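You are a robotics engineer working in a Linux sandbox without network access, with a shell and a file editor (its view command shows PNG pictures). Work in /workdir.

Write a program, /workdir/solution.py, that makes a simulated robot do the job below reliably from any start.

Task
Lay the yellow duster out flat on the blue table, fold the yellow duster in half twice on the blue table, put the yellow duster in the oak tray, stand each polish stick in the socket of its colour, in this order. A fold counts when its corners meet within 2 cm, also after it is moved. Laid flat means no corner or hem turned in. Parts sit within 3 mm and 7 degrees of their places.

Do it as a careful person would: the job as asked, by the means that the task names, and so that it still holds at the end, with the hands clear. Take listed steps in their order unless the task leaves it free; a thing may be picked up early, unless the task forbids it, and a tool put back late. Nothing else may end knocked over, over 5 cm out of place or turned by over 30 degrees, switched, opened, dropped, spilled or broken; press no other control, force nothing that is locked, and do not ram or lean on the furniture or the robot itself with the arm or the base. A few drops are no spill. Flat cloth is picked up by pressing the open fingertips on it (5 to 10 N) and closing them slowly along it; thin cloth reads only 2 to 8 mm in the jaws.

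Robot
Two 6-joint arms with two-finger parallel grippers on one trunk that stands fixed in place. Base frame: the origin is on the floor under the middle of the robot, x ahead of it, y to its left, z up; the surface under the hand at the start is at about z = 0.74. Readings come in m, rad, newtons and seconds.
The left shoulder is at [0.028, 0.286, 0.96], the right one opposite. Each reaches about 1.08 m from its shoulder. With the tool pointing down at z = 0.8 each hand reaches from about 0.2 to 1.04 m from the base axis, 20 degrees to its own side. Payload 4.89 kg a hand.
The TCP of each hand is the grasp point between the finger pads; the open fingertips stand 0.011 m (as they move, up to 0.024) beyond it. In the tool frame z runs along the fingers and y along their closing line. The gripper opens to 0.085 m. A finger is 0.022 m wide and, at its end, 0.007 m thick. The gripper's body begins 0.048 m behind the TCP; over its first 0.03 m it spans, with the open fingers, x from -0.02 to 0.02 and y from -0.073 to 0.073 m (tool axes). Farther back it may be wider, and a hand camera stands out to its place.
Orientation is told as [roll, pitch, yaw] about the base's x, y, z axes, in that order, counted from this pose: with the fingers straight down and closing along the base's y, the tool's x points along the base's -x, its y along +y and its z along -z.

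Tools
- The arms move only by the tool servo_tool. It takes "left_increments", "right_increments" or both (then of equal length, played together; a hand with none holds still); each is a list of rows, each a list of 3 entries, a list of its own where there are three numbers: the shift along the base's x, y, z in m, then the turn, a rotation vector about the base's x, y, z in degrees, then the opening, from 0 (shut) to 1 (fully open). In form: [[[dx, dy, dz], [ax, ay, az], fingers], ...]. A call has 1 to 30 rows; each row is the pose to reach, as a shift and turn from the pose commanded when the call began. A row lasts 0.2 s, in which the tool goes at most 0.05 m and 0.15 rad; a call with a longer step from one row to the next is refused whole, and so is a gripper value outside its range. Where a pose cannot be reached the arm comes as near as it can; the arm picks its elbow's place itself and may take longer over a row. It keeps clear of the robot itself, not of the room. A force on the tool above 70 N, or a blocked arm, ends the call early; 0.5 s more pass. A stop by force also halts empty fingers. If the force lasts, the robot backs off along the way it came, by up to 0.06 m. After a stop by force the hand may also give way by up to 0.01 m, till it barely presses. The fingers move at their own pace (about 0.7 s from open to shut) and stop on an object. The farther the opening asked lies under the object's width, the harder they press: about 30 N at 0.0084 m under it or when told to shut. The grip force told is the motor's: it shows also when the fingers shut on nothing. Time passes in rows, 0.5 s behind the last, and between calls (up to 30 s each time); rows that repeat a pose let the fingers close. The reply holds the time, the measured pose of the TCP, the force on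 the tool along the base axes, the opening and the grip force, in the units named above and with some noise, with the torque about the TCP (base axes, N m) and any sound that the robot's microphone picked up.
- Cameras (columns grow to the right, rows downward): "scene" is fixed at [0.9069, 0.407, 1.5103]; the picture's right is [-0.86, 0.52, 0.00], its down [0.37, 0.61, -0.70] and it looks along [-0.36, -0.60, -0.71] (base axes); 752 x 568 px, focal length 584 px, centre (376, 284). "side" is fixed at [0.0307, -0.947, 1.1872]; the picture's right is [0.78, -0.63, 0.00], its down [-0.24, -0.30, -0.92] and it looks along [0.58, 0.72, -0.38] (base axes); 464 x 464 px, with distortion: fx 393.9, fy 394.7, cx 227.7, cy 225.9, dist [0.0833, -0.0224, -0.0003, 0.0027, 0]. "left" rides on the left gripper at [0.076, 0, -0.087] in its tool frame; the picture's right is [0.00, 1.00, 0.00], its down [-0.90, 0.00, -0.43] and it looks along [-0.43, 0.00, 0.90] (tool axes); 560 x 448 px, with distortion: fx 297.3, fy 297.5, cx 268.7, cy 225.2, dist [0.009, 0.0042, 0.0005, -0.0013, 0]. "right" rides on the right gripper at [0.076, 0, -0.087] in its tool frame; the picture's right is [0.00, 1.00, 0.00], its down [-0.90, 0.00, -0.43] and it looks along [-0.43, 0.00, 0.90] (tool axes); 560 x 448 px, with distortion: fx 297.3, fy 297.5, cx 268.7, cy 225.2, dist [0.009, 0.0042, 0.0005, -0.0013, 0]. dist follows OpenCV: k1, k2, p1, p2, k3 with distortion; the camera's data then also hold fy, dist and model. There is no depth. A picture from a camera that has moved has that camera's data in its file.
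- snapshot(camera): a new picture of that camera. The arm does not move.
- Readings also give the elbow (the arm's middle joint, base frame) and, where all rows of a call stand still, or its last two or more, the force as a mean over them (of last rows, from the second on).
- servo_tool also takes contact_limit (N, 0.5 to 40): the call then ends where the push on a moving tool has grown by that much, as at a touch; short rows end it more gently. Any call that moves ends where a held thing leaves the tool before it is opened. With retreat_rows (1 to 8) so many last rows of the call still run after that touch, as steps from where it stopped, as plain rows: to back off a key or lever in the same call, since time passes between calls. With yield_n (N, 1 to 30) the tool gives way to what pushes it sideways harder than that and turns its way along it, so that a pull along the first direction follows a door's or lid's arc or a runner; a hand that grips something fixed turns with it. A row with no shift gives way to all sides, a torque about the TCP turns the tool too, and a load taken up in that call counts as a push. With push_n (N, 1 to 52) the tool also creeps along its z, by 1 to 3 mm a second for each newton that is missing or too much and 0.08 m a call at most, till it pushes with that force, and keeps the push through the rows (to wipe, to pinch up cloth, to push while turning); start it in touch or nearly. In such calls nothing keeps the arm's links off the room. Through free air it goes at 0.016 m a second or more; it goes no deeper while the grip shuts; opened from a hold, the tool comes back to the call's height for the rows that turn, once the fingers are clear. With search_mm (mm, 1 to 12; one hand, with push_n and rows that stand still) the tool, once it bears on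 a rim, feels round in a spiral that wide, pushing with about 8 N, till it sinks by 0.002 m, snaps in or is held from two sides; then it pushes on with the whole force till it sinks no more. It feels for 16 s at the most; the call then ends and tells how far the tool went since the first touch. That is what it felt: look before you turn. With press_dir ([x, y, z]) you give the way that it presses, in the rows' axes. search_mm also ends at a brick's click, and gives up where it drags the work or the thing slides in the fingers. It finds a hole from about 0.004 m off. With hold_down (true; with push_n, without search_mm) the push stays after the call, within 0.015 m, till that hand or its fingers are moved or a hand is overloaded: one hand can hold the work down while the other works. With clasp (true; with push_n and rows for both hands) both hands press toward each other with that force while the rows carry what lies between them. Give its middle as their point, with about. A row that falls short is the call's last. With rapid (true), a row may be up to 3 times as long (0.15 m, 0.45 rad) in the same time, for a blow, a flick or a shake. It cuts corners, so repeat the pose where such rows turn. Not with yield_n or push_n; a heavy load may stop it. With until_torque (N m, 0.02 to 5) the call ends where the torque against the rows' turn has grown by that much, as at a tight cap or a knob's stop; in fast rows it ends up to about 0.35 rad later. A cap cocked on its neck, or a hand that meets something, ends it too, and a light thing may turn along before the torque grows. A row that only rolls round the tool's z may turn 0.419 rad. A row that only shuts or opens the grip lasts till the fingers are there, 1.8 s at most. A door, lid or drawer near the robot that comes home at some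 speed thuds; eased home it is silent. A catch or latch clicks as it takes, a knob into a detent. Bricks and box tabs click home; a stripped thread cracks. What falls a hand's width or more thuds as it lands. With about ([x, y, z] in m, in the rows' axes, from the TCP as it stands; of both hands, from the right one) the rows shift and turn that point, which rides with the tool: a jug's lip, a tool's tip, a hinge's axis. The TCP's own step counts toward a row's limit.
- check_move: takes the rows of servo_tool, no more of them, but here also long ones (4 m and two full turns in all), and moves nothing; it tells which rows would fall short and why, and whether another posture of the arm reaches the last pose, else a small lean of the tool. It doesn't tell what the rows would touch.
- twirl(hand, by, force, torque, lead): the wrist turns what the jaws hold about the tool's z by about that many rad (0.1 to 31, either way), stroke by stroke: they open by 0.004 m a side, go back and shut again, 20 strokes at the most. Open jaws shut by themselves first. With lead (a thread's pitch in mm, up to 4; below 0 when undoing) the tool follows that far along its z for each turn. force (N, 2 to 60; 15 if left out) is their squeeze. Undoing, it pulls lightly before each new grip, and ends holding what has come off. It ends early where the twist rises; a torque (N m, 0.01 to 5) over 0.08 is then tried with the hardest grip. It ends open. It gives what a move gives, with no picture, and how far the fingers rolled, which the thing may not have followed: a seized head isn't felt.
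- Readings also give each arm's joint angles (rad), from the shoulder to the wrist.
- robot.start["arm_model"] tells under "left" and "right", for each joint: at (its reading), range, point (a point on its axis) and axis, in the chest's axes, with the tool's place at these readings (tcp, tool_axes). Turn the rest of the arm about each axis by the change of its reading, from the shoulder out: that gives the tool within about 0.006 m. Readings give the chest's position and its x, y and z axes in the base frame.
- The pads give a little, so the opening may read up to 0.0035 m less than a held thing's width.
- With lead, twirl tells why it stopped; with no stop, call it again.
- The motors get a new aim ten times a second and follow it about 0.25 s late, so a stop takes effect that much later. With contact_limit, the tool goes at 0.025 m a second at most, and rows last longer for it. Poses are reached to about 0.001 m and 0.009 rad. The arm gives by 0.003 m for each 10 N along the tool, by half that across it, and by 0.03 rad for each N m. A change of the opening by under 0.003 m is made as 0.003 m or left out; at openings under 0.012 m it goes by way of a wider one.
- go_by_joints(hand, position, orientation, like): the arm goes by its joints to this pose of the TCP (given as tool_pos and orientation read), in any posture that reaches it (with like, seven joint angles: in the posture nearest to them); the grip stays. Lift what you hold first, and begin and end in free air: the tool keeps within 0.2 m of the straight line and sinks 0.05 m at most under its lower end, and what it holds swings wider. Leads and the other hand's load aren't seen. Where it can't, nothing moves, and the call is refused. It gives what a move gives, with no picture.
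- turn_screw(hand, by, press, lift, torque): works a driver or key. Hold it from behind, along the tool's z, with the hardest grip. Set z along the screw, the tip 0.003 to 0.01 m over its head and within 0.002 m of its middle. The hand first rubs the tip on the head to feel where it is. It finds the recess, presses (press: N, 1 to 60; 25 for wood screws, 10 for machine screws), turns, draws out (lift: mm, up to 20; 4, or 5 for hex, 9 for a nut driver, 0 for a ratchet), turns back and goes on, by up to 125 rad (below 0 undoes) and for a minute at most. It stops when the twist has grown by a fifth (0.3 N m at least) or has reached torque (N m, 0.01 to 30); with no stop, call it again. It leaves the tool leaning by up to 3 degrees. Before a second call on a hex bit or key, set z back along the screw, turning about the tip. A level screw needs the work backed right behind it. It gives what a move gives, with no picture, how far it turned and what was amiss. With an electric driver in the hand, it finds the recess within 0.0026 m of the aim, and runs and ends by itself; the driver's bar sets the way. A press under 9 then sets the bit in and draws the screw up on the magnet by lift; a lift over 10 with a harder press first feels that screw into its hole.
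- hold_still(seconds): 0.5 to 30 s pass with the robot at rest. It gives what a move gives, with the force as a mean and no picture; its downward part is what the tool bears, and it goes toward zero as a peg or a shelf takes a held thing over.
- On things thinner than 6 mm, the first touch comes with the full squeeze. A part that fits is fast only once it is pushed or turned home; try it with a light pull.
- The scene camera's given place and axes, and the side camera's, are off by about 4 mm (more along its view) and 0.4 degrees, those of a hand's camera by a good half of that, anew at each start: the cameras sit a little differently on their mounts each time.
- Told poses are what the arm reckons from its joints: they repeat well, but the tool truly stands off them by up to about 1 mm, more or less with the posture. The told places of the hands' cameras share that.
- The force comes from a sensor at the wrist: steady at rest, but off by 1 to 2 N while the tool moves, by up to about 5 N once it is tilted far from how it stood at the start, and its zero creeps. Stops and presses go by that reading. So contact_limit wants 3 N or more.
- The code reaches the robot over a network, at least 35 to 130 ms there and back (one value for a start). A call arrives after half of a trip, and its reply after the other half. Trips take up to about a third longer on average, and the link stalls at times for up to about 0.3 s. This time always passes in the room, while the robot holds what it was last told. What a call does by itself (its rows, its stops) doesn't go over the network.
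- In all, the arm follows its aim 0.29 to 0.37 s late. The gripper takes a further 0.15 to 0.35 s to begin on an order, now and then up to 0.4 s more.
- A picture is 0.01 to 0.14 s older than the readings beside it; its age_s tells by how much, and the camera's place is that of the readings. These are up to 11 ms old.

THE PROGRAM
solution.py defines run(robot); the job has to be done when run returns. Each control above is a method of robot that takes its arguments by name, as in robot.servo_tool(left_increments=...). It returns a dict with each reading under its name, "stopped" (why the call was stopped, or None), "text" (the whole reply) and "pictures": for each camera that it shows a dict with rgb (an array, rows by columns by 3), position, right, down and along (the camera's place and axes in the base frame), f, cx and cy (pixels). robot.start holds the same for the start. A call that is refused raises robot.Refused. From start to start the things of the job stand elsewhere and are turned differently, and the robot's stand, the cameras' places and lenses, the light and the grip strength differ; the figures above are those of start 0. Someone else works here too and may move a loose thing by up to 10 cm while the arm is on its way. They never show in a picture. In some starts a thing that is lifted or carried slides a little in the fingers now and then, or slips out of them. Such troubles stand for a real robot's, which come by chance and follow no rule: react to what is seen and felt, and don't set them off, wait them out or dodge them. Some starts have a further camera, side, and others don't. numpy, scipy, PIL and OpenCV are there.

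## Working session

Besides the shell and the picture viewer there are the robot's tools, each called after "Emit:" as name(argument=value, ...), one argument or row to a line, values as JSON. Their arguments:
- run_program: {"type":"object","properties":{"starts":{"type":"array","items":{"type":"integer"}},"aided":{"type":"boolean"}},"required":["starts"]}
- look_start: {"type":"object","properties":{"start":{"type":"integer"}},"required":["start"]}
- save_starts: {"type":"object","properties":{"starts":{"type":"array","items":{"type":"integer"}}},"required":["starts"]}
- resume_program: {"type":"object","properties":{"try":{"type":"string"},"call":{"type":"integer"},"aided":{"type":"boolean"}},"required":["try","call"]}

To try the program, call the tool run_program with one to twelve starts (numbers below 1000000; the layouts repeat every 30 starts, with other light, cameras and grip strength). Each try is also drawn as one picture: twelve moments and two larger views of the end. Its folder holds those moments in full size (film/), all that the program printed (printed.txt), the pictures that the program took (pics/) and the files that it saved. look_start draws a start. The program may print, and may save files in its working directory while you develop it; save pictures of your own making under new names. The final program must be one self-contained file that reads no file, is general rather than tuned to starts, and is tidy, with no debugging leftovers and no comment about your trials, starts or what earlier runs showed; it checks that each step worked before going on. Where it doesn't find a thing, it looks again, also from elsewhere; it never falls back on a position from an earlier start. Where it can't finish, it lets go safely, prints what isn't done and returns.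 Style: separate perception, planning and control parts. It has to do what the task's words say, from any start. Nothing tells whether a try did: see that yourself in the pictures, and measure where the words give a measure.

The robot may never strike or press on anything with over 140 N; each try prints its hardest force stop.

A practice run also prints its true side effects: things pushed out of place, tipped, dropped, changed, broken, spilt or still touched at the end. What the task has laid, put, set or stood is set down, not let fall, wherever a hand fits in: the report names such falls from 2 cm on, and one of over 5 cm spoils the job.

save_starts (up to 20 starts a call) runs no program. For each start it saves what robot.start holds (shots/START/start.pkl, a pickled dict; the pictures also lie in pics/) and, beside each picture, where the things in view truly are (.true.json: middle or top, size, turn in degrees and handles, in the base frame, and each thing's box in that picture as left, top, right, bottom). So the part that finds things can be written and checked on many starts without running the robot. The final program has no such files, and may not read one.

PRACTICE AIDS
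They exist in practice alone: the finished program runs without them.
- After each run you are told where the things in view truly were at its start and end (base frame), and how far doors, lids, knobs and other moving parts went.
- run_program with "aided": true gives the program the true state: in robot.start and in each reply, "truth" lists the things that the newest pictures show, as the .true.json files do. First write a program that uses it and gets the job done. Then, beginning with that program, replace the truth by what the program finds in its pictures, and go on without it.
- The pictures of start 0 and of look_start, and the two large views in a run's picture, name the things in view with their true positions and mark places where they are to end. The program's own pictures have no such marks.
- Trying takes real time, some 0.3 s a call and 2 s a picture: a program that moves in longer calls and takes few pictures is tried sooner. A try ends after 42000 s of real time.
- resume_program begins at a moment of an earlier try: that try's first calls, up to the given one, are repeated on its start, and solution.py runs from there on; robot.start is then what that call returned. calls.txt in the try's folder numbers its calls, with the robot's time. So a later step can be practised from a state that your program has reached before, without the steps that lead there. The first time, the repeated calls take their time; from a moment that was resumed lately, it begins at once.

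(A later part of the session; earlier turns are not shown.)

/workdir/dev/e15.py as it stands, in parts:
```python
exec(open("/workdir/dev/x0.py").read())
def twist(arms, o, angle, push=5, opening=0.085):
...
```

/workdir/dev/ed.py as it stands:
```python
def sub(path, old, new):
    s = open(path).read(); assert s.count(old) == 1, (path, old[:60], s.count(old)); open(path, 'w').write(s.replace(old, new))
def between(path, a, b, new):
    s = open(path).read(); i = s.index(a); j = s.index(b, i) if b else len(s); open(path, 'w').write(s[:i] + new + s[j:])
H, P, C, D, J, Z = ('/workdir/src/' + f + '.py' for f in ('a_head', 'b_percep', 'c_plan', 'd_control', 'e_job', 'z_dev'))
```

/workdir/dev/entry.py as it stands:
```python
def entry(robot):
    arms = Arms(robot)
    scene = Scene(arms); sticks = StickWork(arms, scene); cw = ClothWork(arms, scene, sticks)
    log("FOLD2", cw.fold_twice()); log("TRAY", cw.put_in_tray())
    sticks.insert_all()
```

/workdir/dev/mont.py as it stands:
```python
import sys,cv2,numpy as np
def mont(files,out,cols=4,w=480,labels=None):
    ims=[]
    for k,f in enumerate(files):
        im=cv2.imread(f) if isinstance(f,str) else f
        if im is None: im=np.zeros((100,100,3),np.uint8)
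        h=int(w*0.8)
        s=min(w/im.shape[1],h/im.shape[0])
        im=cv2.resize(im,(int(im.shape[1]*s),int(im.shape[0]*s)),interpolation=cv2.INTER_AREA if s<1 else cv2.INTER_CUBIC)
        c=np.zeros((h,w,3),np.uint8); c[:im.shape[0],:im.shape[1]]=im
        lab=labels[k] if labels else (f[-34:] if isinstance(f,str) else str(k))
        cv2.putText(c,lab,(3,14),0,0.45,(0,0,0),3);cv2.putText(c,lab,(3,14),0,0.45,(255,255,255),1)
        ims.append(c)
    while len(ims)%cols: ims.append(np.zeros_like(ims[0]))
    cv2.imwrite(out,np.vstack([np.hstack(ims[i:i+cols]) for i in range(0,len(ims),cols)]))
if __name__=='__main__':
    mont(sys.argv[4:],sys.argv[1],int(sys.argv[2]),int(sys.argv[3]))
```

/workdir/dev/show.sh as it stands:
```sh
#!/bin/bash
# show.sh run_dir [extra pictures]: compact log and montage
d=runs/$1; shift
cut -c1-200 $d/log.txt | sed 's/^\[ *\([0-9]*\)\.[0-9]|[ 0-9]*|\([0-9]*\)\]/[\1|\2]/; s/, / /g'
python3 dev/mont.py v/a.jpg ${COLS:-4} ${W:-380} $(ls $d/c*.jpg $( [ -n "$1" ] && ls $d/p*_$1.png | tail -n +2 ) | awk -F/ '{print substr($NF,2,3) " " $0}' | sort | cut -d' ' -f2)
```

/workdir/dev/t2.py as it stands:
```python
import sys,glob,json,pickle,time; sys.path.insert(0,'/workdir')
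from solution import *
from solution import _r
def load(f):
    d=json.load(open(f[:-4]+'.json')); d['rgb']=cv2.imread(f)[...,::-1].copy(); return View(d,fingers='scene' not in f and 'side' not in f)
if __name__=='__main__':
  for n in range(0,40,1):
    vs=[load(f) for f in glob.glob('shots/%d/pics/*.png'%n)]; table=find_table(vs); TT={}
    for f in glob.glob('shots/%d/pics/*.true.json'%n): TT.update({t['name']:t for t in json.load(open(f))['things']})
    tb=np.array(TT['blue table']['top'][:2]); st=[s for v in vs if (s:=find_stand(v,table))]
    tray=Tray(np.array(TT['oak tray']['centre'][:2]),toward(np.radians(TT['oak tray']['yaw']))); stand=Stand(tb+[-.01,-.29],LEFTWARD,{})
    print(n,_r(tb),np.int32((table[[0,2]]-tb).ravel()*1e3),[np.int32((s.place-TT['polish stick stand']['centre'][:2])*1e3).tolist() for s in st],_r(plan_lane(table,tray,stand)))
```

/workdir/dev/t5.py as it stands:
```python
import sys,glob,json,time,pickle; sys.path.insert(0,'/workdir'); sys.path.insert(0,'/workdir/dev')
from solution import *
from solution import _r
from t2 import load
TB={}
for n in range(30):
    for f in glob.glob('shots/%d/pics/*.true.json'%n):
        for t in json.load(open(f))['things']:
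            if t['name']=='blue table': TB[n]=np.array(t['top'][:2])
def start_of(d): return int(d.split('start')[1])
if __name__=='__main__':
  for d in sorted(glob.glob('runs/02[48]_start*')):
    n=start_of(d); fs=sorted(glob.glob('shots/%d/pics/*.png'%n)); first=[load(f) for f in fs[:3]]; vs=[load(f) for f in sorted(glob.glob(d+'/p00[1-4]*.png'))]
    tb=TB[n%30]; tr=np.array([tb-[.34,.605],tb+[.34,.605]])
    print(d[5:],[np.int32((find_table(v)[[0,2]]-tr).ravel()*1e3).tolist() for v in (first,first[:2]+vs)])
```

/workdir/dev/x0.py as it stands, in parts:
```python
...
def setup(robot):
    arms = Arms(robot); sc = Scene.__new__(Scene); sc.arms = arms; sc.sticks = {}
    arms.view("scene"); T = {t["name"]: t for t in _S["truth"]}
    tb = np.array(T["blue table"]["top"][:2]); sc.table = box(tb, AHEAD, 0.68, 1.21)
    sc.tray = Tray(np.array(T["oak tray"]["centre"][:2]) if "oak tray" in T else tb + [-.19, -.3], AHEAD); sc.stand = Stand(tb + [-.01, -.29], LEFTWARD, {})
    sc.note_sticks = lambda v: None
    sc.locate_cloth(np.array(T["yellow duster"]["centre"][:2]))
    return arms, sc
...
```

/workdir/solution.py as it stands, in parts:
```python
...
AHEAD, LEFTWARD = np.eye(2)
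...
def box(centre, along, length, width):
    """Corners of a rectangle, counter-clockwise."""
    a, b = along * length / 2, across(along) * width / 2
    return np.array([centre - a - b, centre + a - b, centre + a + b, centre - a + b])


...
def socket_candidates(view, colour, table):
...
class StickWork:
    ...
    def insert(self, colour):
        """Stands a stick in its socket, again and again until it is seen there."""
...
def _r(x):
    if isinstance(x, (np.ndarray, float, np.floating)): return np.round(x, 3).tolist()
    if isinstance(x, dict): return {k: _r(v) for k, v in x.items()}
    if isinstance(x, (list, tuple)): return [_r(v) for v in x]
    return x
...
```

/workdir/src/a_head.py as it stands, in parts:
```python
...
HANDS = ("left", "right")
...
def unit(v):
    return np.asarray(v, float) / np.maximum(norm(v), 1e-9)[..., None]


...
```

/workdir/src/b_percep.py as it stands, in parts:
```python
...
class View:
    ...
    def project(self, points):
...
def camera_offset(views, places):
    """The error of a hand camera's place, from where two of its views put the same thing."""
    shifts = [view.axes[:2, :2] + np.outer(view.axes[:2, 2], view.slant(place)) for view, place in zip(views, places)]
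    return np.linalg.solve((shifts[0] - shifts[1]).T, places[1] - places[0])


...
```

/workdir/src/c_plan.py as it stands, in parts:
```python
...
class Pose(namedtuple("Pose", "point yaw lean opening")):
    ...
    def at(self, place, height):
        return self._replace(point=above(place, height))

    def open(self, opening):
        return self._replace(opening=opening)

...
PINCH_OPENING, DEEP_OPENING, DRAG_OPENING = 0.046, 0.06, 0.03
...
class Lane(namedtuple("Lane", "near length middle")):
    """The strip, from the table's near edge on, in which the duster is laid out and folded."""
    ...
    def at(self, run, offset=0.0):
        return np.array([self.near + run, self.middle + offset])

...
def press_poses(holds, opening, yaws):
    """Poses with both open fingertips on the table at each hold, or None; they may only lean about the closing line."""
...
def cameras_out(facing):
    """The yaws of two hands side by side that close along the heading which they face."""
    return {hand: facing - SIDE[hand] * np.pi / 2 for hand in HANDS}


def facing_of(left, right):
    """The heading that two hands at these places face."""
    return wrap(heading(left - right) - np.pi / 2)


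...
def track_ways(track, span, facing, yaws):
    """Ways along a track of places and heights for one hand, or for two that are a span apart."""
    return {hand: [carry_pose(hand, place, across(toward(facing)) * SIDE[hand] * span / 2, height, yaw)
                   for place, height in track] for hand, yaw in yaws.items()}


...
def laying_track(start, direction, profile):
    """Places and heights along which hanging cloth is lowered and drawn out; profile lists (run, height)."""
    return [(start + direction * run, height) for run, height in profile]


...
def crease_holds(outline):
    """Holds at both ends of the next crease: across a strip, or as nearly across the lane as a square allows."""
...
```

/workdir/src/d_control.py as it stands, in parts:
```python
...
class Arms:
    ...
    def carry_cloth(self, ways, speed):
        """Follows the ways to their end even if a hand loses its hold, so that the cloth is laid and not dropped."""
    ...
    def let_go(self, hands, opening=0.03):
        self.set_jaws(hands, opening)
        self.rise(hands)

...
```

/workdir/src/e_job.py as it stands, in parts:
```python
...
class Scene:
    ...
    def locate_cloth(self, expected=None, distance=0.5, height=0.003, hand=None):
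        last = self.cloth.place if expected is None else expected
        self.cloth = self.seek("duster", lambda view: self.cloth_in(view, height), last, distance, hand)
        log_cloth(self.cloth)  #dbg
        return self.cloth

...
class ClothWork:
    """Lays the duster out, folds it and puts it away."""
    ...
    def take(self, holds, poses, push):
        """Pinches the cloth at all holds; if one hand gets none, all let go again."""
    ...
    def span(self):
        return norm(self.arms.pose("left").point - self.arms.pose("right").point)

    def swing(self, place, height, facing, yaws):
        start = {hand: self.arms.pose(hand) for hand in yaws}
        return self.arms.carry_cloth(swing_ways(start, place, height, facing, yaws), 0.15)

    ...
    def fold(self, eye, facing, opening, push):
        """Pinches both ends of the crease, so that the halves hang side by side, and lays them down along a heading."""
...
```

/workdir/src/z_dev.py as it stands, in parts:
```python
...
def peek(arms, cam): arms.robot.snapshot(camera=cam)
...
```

Emit:
resume_program(
  try="028_start4",
  call=214,
  aided=true,
)

```text
start 4: the program ran to its end; ended at 771 s after 133 calls; force stops 0; side effects: none; picture: runs/032_start4/film.png
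truly, at the start (base frame, m): yellow duster middle [0.487, 0.126, 0.759], its own corners [[0.518, 0.198, 0.741], [0.55, 0.06, 0.741], [0.439, 0.122, 0.789], [0.442, 0.207, 0.741]], 31% lying open; blue table top [0.698, -0.155, 0.74], turned -90.0 degrees; duster tray top [0.5, -0.491, 0.745], turned -81.0 degrees; red polish stick middle [0.719, -0.041, 0.77], turned -43.0 degrees; white polish stick middle [0.745, 0.277, 0.77], turned -23.0 degrees; green polish stick middle [0.696, 0.098, 0.77], turned -79.0 degrees; blue polish stick middle [0.638, 0.259, 0.77], turned 176.0 degrees; polish stick stand middle [0.688, -0.445, 0.754], turned -90.0 degrees; oak tray middle [0.5, -0.491, 0.754], turned -81.0 degrees
truly, at the end (base frame, m): yellow duster middle [0.516, -0.457, 0.759], its own corners [[0.419, -0.445, 0.747], [0.617, -0.358, 0.741], [0.488, -0.342, 0.741], [0.43, -0.438, 0.747]], 38% lying open; blue table top [0.698, -0.155, 0.74], turned -90.0 degrees; duster tray top [0.5, -0.491, 0.745], turned -81.0 degrees; red polish stick middle [0.689, -0.373, 0.778], turned -42.0 degrees; white polish stick middle [0.745, 0.277, 0.77], turned -23.0 degrees; green polish stick middle [0.472, 0.354, 0.77], turned -79.0 degrees; blue polish stick middle [0.552, 0.314, 0.77], turned 175.0 degrees; oak tray middle [0.5, -0.491, 0.754], turned -81.0 degrees; polish stick stand middle [0.688, -0.445, 0.754], turned -90.0 degrees; lantern plinth middle [0.618, -0.94, 0.808], turned -90.0 degrees
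truly, parts that move: door lever turns from 0 (shut) to 40 (open) degrees: -0 at the start, -0 to -0 on the way, -0 at the end
```

```bash
cd /workdir && dev/show.sh 032_start4
```

```text
[558|23] table [[0.375 -0.77] [1.045 0.46]] tray [[0.5 -0.492] [0.987 0.159]] stand [0.688 -0.445]
[558|23] [0.375 0.45 0.0]
[569|28] camera offset left [-3.096 1.504]
[570|30] CLOTH pic15 cover 1.01 rect 302 x 298 fill 0.97 whole 1 sides [287 294 292 294] diag [413 412] blunt [2 2 1 1] ang [99 87 89 91]
[570|30]    true open 1.00 top 9 gaps [294 414 295 288 413 294] z [3 5 4 1]
[570|30] LIFT {'left': [[0.625 0.132] -1.564 0.0] 'right': [[0.627 -0.133] 1.577 0.0]}
[587|34] pinch [['left' 0.002 26.3] ['right' 0.002 22.5]]
[604|41] CLOTH pic16 cover 0.51 rect 301 x 152 fill 0.96 whole 1 sides [144 294 146 298] diag [328 331] blunt [2 2 2 3] ang [98 85 84 77]
[604|41]    true open 0.52 top 17 gaps [7 299 297 296 294 8] z [6 1 1 1]
[606|43] CLOTH pic17 cover 0.51 rect 303 x 153 fill 0.96 whole 1 sides [142 296 147 298] diag [329 331] blunt [2 2 2 3] ang [99 87 89 80]
[606|43]    true open 0.52 top 17 gaps [7 299 297 296 294 8] z [6 1 1 1]
[606|43] LIFT {'left': [[0.651 0.055] -2.331 0.163] 'right': [[0.57 -0.031] 0.81 0.163]}
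[624|46] pinch [['left' 0.004 7.8] ['right' 0.003 10.7]]
[626|47] again left 0.004 26.7
[627|48] again right 0.003 26.4
[644|55] CLOTH pic18 cover 0.27 rect 170 x 163 fill 0.83 whole 1 sides [131 168 121 149] diag [205 200] blunt [2 4 4 2] ang [99 90 84 88]
[644|55]    true open 0.28 top 53 gaps [48 63 10 17 58 73] z [4 1 10 1]
[644|55] FOLD2 False
[668|70] CLOTH pic26 cover 0.26 rect 166 x 160 fill 0.84 whole 1 sides [129 165 118 147] diag [201 197] blunt [1 3 3 1] ang [101 95 84 92]
[668|70]    true open 0.28 top 53 gaps [48 63 10 17 58 73] z [4 1 10 1]
[676|73] pinch [['right' 0.002 7.7]]
[677|74] again right 0.002 26.9
[691|80] CLOTH pic27 cover 0.36 rect 259 x 169 fill 0.71 whole 1 sides [119 226 84 196] diag [216 249] blunt [0 1 1 5] ang [172 115 137 102]
[691|80]    true open 0.38 top 49 gaps [216 124 13 129 203 112] z [7 1 1 7]
[691|80] TRAY False
[694|82] socket blue [0.951 0.677] 0.858 False [[0.552 0.314 0.77] 0]
[704|87] camera offset right [-0.638 0.286]
[706|89] socket red [-0.641 -1.326] 0.975 False [[0.909 -0.225 0.77] 0]
[708|91] stick red [[0.909 -0.226] None 0.965] [[0.909 -0.225 0.77] 0]
[714|94] grasp right 0.026 26.9
[719|97] seen red [-0.432 0.115] 0.978
[723|99] touch [0.367 -0.075 -0.4] [-0.6 1.2 1.1]
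[727|103] socket red [-0.039 0.24] 0.982 True [[0.689 -0.373 0.778] 0]
[771|132] Traceback (most recent call last):
  File "solution.py" line 1737 in run
    exec(open("/workdir/dev/entry.py").read() ns); ns["entry"](_Robot(robot))
                                                    ~~~~~~~~~~~^^^^^^^^^^^^^^^
  File "<string>" line 5 in entry
  File "solution.py" line 1486 in insert_all
    self.insert(colour)
    ~~~~~~~~~~~^^^^^^^^
  File "solution.py" line 1437 in insert
    if scene.locate_socket(colour hand).filled:
       ~~~~~~~~~~~~~~~~~~~^^^^^^^^^^^^^^
  File "solution.py" line 1299 in locate_socket
    socket = self.seek(colour + " socket" lambda view: find_socket(view colour self.table),
                       self.stand.sockets[colour] 0.25 hand)
  File "solution.py" line 1262 in seek
    raise Trouble(f"the {name} was not found")
<run_path>.Trouble: the white socket was not found

[771|132] END
```

View /workdir/v/a.jpg

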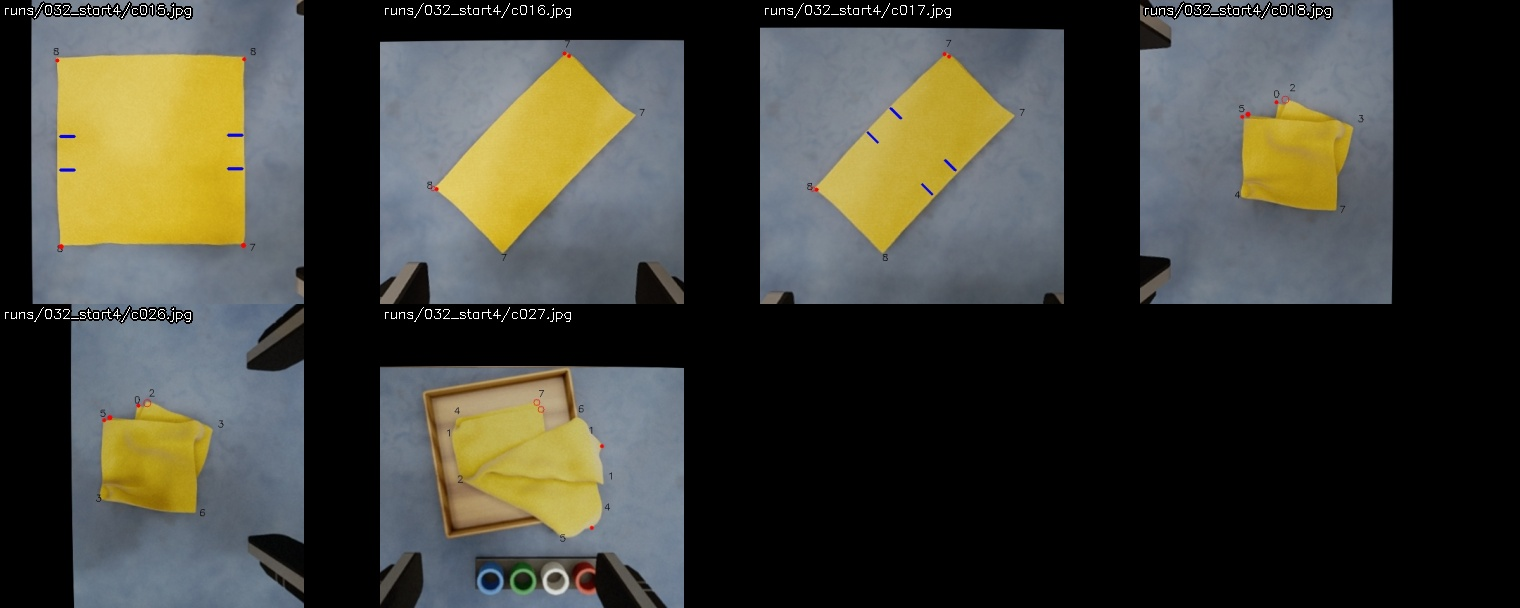

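```bash
cd /workdir && ls runs/032_start4/film | head -20; ls runs/032_start4/p0[3-4]*.png | tr '\n' ' '; python3 dev/mont.py v/a.jpg 3 560 runs/032_start4/p018*.png runs/032_start4/p026*.png runs/032_start4/p03[5-8]*.png; sed -n 1,3p runs/032_start4/calls.txt; ls runs/032_start4 | grep -v "^[pc]0"
```

```text
00_523s.png
01_523s.png
02_538s.png
03_568s.png
04_599s.png
05_631s.png
06_649s.png
07_687s.png
08_724s.png
09_729s.png
10_769s.png
11_771s.png
runs/032_start4/p030_right.png runs/032_start4/p031_right.png runs/032_start4/p032_right.png runs/032_start4/p033_right.png runs/032_start4/p034_right.png runs/032_start4/p035_right.png runs/032_start4/p036_scene.png runs/032_start4/p037_left.png runs/032_start4/p038_left.png runs/032_start4/p039_right.png runs/032_start4/p040_right.png runs/032_start4/p041_right.png runs/032_start4/p042_left.png runs/032_start4/p043_left.png runs/032_start4/p044_right.png runs/032_start4/p045_right.png runs/032_start4/p046_left.png runs/032_start4/p047_left.png runs/032_start4/p048_right.png runs/032_start4/p049_right.png 1 2.9 s servo_tool
2 3.0 s snapshot
3 6.3 s servo_tool
calls.txt
film
film.png
log.txt
pics
printed.txt
solution.py
```

View /workdir/v/a.jpg

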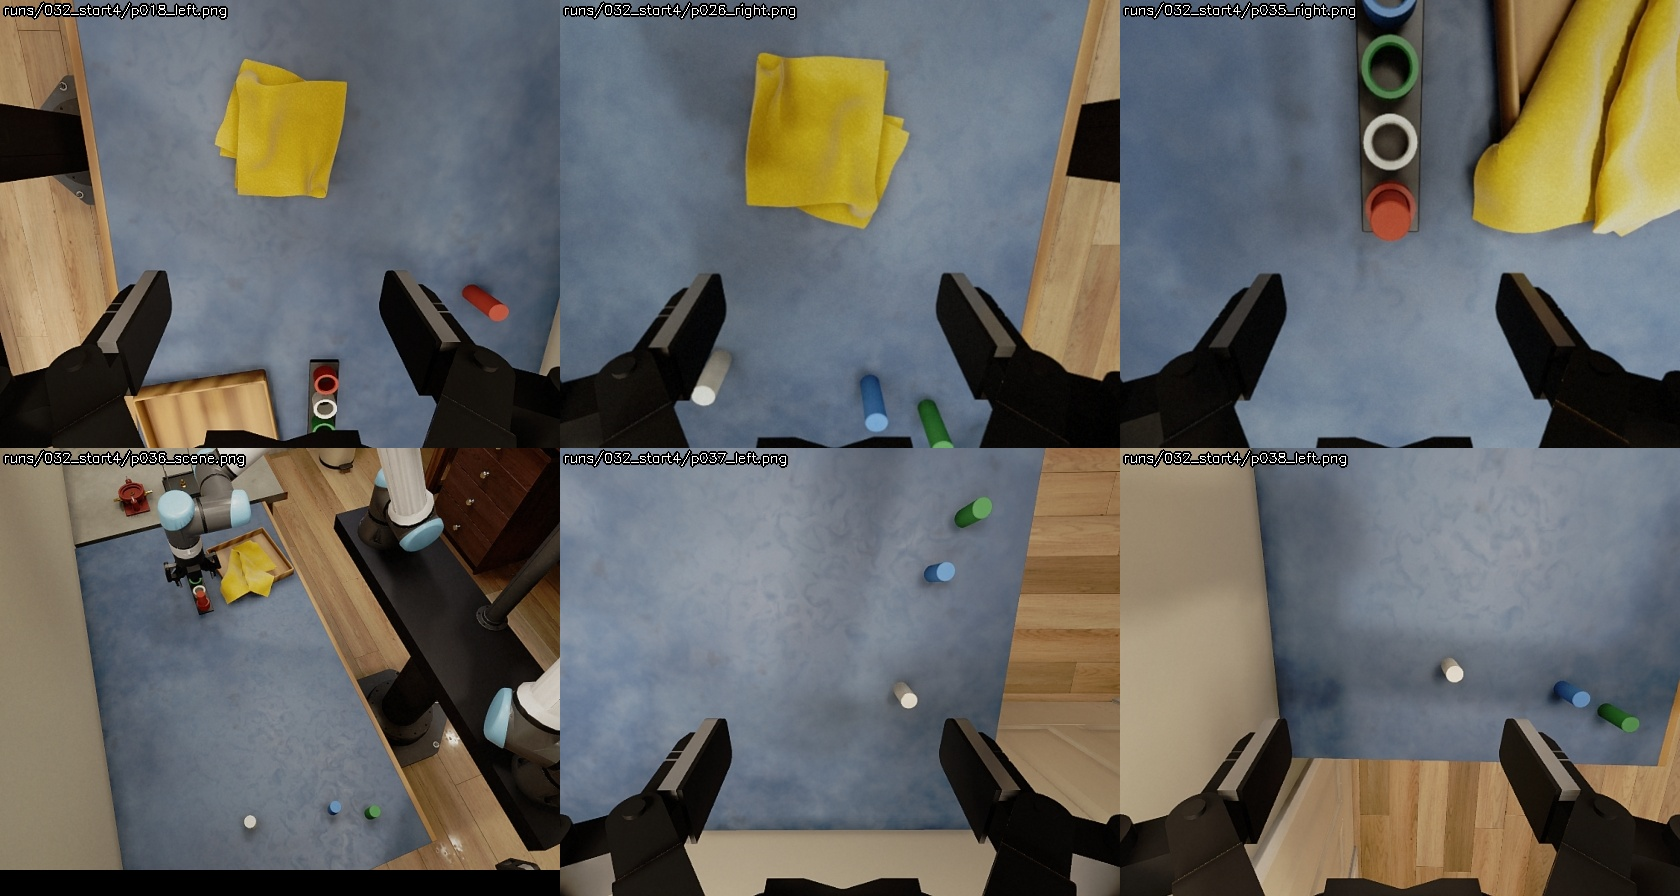

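```bash
cd /workdir && cat > dev/t8.py <<'EOF'
import sys; sys.path.insert(0,'/workdir/dev')
from t5 import *
from solution import _r
ims=[]
for f in sys.argv[2:]:
    v=load(f); im=cv2.imread(f); m=im.copy(); m[v.masks[sys.argv[1]]]=(255,0,255); ims.append(np.hstack([im[:300,130:430],m[:300,130:430]]))
    table=box(TB[start_of(f.rsplit('/',1)[0])%30],AHEAD,.68,1.21); print(f,_r(socket_candidates(v,sys.argv[1],table)))
cv2.imwrite('v/b.png',np.hstack(ims))
EOF
python3 dev/t8.py white runs/032_start4/p035_right.png runs/032_start4/p034_right.png; python3 - <<'EOF'
import cv2,numpy as np
a=cv2.imread('/workdir/runs/032_start4/film/05_631s.png'); b=cv2.imread('/workdir/v/b.png'); print(a.shape)
a=cv2.resize(a,(1200,a.shape[0]*1200//a.shape[1])); cv2.imwrite('/workdir/v/a.jpg',np.vstack([a,b]))
im=cv2.imread('/workdir/runs/032_start4/p035_right.png')[...,::-1]; print(im[141,238:302:3].tolist()); print(im[100:120:3,250].tolist())
EOF
```

```text
runs/032_start4/p035_right.png [[[0.687, -0.423], 0.715, False]]
runs/032_start4/p034_right.png []
(400, 640, 3)
[[62, 66, 74], [53, 48, 40], [193, 190, 180], [192, 192, 182], [172, 167, 154], [45, 41, 31], [54, 46, 38], [59, 53, 42], [67, 59, 48], [68, 60, 49], [67, 61, 49], [68, 60, 49], [61, 53, 43], [52, 45, 36], [43, 36, 29], [31, 26, 19], [17, 13, 6], [141, 134, 119], [192, 192, 181], [199, 197, 190], [80, 75, 68], [74, 77, 81]]
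[[33, 29, 23], [33, 30, 20], [34, 31, 22], [35, 32, 22], [47, 39, 32], [56, 49, 39], [63, 55, 44]]
```

View /workdir/v/a.jpg

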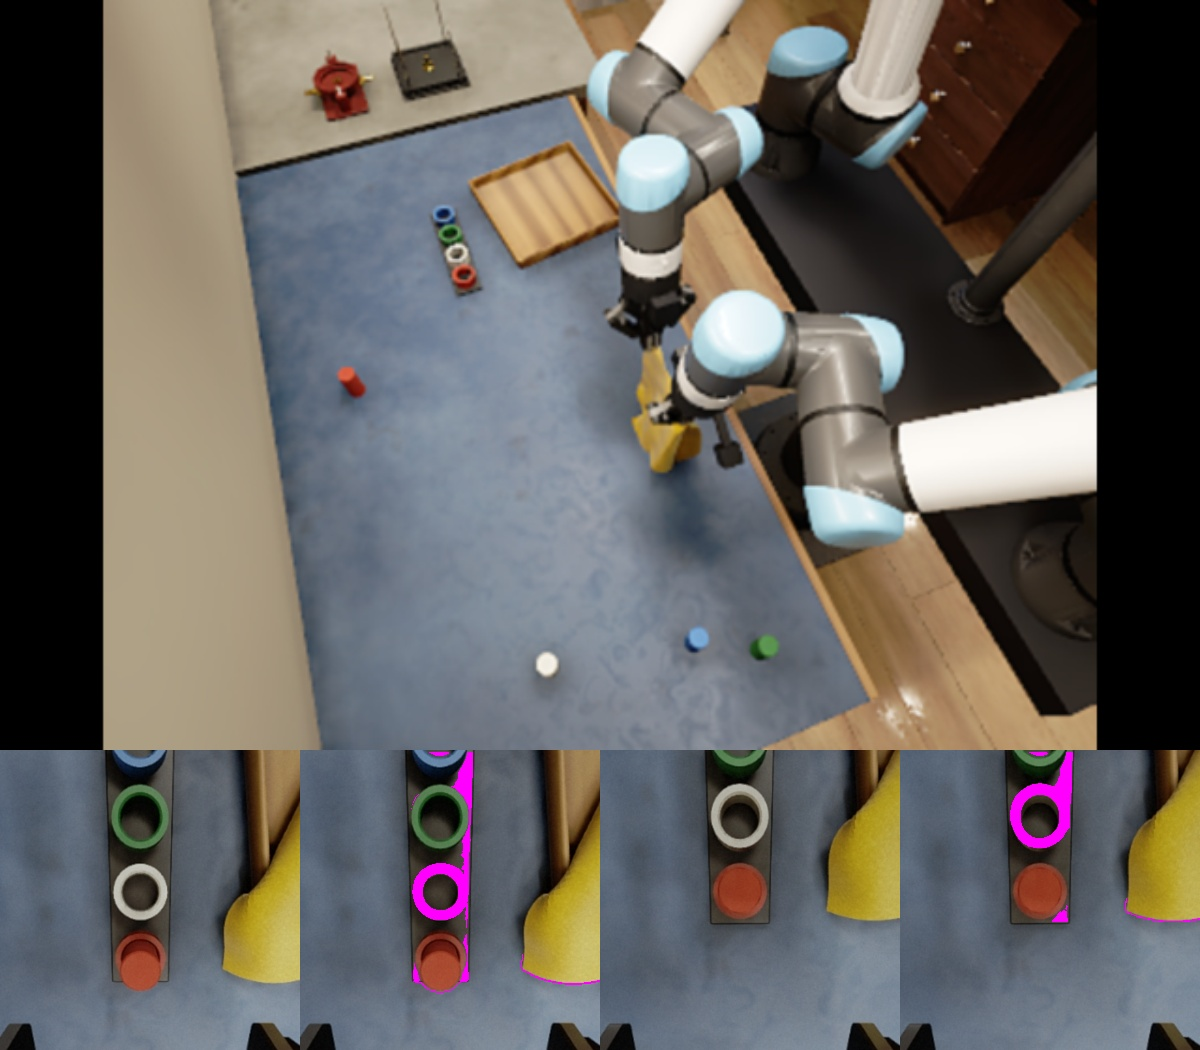

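```bash
cd /workdir && cat > dev/e16.py <<'EOF'
exec(open("/workdir/dev/x0.py").read())
def prep(robot):
    arms, sc = setup(robot); sc.arms.camera_offset["left"] = np.array([-.0031, .0015])
    cw = ClothWork(arms, sc, None); cw.lane = Lane(0.375, 0.45, 0.0)
    return arms, sc, cw
def fold2(arms, sc, cw, track, opening=0.06, push=10, looks=(), inset=0.016):
    o = sc.cloth; holds = crease_holds(o); lies = facing_of(holds["left"].place, holds["right"].place)
    holds = {h: x._replace(place=x.place - unit(x.place - o.place) * (inset - 0.016)) for h, x in holds.items()}
    cw.take(holds, press_poses(holds, opening, cameras_out(lies)), push); span, yaws = cw.span(), cameras_out(0)
    cw.swing(*track[0], 0, yaws); peek(arms, "scene"); peek(arms, "left"); peek(arms, "right"); k = 1
    for j in list(looks) + [len(track)]:
        arms.carry_cloth(track_ways(track[k:j], span, 0, yaws), 0.08); peek(arms, "scene"); k = j
    arms.let_go(HANDS); return sc.locate_cloth(track[-1][0] - .07 * AHEAD, 0.35, 0.006, "left")
def entry(robot):
    arms, sc, cw = prep(robot); cw.fold("left", 0.8, PINCH_OPENING, 7)
    fold2(arms, sc, cw, laying_track(cw.lane.at(0), AHEAD, [(0.05, .2), (-.07, .2), (-.07, .04), (0, .02), (.07, .02), (.28, .015), (.28, .008)]), looks=(3, 5))
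EOF
cp dev/e16.py dev/entry.py
```

```text
(no output)
```

Emit:
resume_program(
  try="028_start4",
  call=214,
  aided=true,
)

```text
start 4: the program ran to its end; ended at 597 s after 34 calls; force stops 0; side effects: none; picture: runs/033_start4/film.png
truly, at the start (base frame, m): yellow duster middle [0.487, 0.126, 0.759], its own corners [[0.518, 0.198, 0.741], [0.55, 0.06, 0.741], [0.439, 0.122, 0.789], [0.442, 0.207, 0.741]], 31% lying open; blue table top [0.698, -0.155, 0.74], turned -90.0 degrees; duster tray top [0.5, -0.491, 0.745], turned -81.0 degrees; red polish stick middle [0.719, -0.041, 0.77], turned -43.0 degrees; white polish stick middle [0.745, 0.277, 0.77], turned -23.0 degrees; green polish stick middle [0.696, 0.098, 0.77], turned -79.0 degrees; blue polish stick middle [0.638, 0.259, 0.77], turned 176.0 degrees; polish stick stand middle [0.688, -0.445, 0.754], turned -90.0 degrees; oak tray middle [0.5, -0.491, 0.754], turned -81.0 degrees
truly, at the end (base frame, m): yellow duster middle [0.604, -0.01, 0.745], its own corners [[0.545, -0.085, 0.743], [0.536, -0.075, 0.742], [0.538, -0.082, 0.744], [0.539, -0.084, 0.745]], 27% lying open; blue table top [0.698, -0.155, 0.74], turned -90.0 degrees; duster tray top [0.5, -0.491, 0.745], turned -81.0 degrees; red polish stick middle [0.909, -0.225, 0.77], turned -42.0 degrees; white polish stick middle [0.745, 0.277, 0.77], turned -23.0 degrees; green polish stick middle [0.472, 0.354, 0.77], turned -79.0 degrees; blue polish stick middle [0.552, 0.314, 0.77], turned 175.0 degrees; oak tray middle [0.5, -0.491, 0.754], turned -81.0 degrees; polish stick stand middle [0.688, -0.445, 0.754], turned -90.0 degrees
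```

```bash
cd /workdir && dev/show.sh 033_start4 | grep -v "CLOTH\|LIFT"; cat > dev/crop.py <<'EOF'
import sys,json; sys.path.insert(0,'/workdir/dev')
from t2 import *
ims=[]
for f in sys.argv[1:]:
    im=cv2.imread(f)
    if 'scene' in f or 'side' in f:
        T=[t for t in json.load(open(f[:-4]+'.json'))['truth'] if t['name']=='yellow duster']
        if T: c=np.int32(load(f).project(np.array(T[0]['centre']))); im=cv2.getRectSubPix(im,(170,170),(float(c[0]),float(c[1])))
    im=cv2.resize(im,(380,380) if im.shape[0]==im.shape[1] else (475,380),interpolation=cv2.INTER_CUBIC)[:,:380] if im.shape[0]==im.shape[1] else cv2.resize(im,(475,380))[:,47:427].copy()
    cv2.putText(im,f.split('/')[-1][:-4],(4,16),0,.6,(255,255,255),2); ims.append(im)
ims+=[ims[0]*0]*(-len(ims)%4); cv2.imwrite('v/a.jpg',np.vstack([np.hstack(ims[i:i+4]) for i in range(0,len(ims),4)]))
EOF
python3 dev/crop.py $(ls runs/033_start4/p*.png | tail -7)
```

```text
[526|3]    true open 1.00 top 9 gaps [294 414 295 288 413 294] z [3 5 4 1]
[526|3] [0.358 0.45 0.0]
[531|5]    true open 1.00 top 9 gaps [294 414 295 288 413 294] z [3 5 4 1]
[543|8] pinch [['left' 0.002 26.1] ['right' 0.002 25.7]]
[559|15]    true open 0.52 top 16 gaps [7 299 297 295 293 8] z [7 1 1 1]
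[573|18] pinch [['left' 0.004 26.6] ['right' 0.008 16.4]]
[597|33]    true open 0.27 top 18 gaps [13 7 6 7 9 2] z [3 2 4 5]
[597|33] END
```

View /workdir/v/a.jpg

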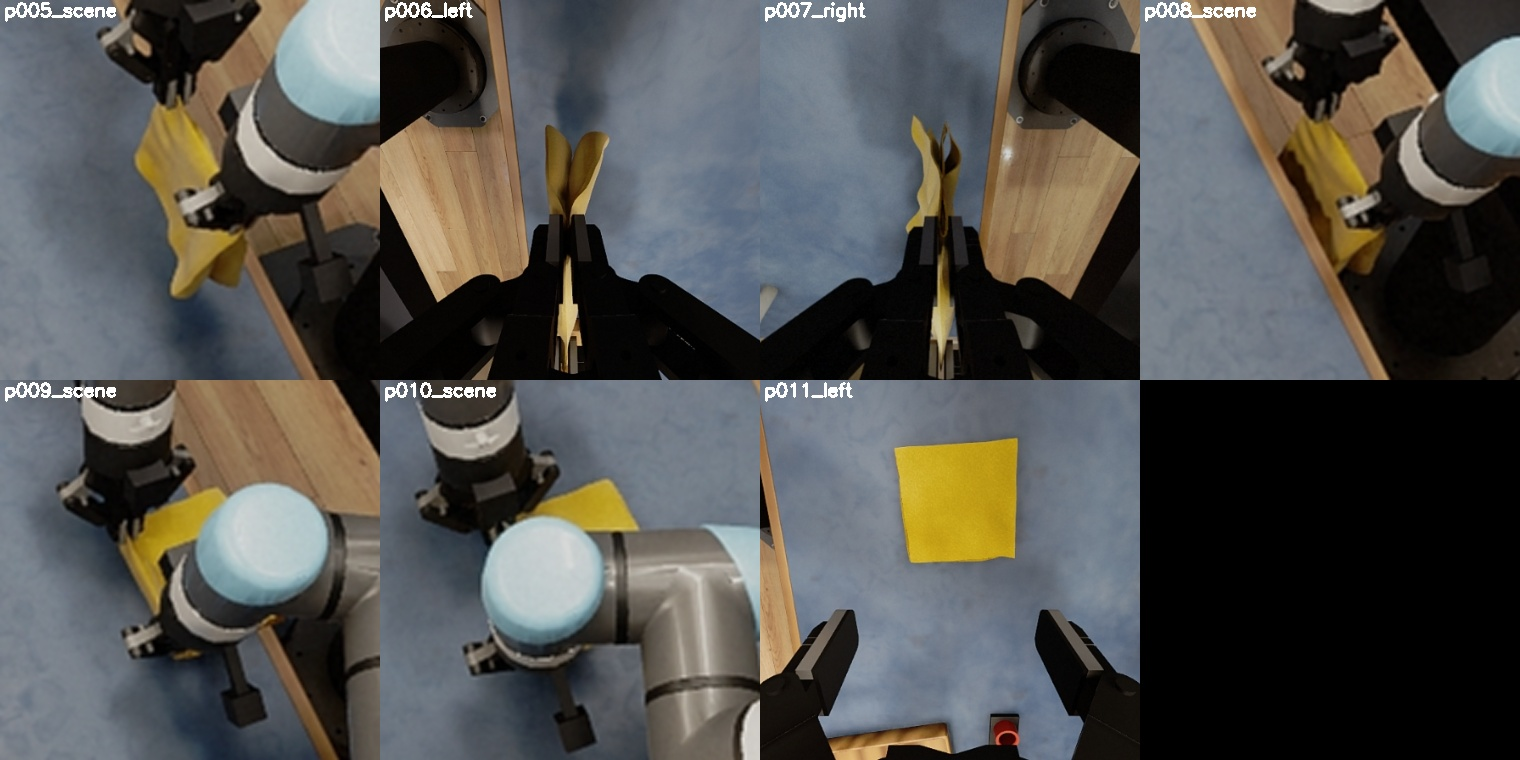

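```bash
cd /workdir
python3 - <<'EOF'
import json,glob,numpy as np
np.set_printoptions(precision=1,suppress=True,linewidth=200)
for f,a in (('031_start4/p013',0),('032_start4/p016',.8),('033_start4/p004',.8),('033_start4/p011',0)):
    T=[t for t in json.load(open(glob.glob('/workdir/runs/'+f+'*.json')[0]))['truth'] if t['name']=='yellow duster'][0]
    C=np.array(T['own_corners'])-[0,0,.74]; R=np.array([[np.cos(a),np.sin(a),0],[-np.sin(a),np.cos(a),0],[0,0,1]]); print(f,(C@R.T*1e3).round().tolist())
print(T.keys())
EOF
python3 dev/t8.py blue runs/032_start4/p028_right.png runs/032_start4/p029_right.png runs/032_start4/p030_right.png
```

```text
031_start4/p013 [[516.0, -153.0, 10.0], [518.0, -149.0, 1.0], [523.0, 146.0, 1.0], [517.0, 145.0, 1.0]]
032_start4/p016 [[363.0, -581.0, 6.0], [368.0, -577.0, 1.0], [372.0, -281.0, 1.0], [364.0, -283.0, 1.0]]
033_start4/p004 [[366.0, -582.0, 7.0], [367.0, -577.0, 1.0], [371.0, -282.0, 1.0], [364.0, -284.0, 1.0]]
033_start4/p011 [[545.0, -85.0, 3.0], [536.0, -75.0, 2.0], [538.0, -82.0, 4.0], [539.0, -84.0, 5.0]]
dict_keys(['name', 'centre', 'corners', 'top_z', 'own_corners', 'lies_open'])
runs/032_start4/p028_right.png [[[0.689, -0.516], 0.858, False]]
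runs/032_start4/p029_right.png [[[0.689, -0.517], 0.886, False]]
runs/032_start4/p030_right.png [[[0.687, -0.517], 0.943, False]]
```

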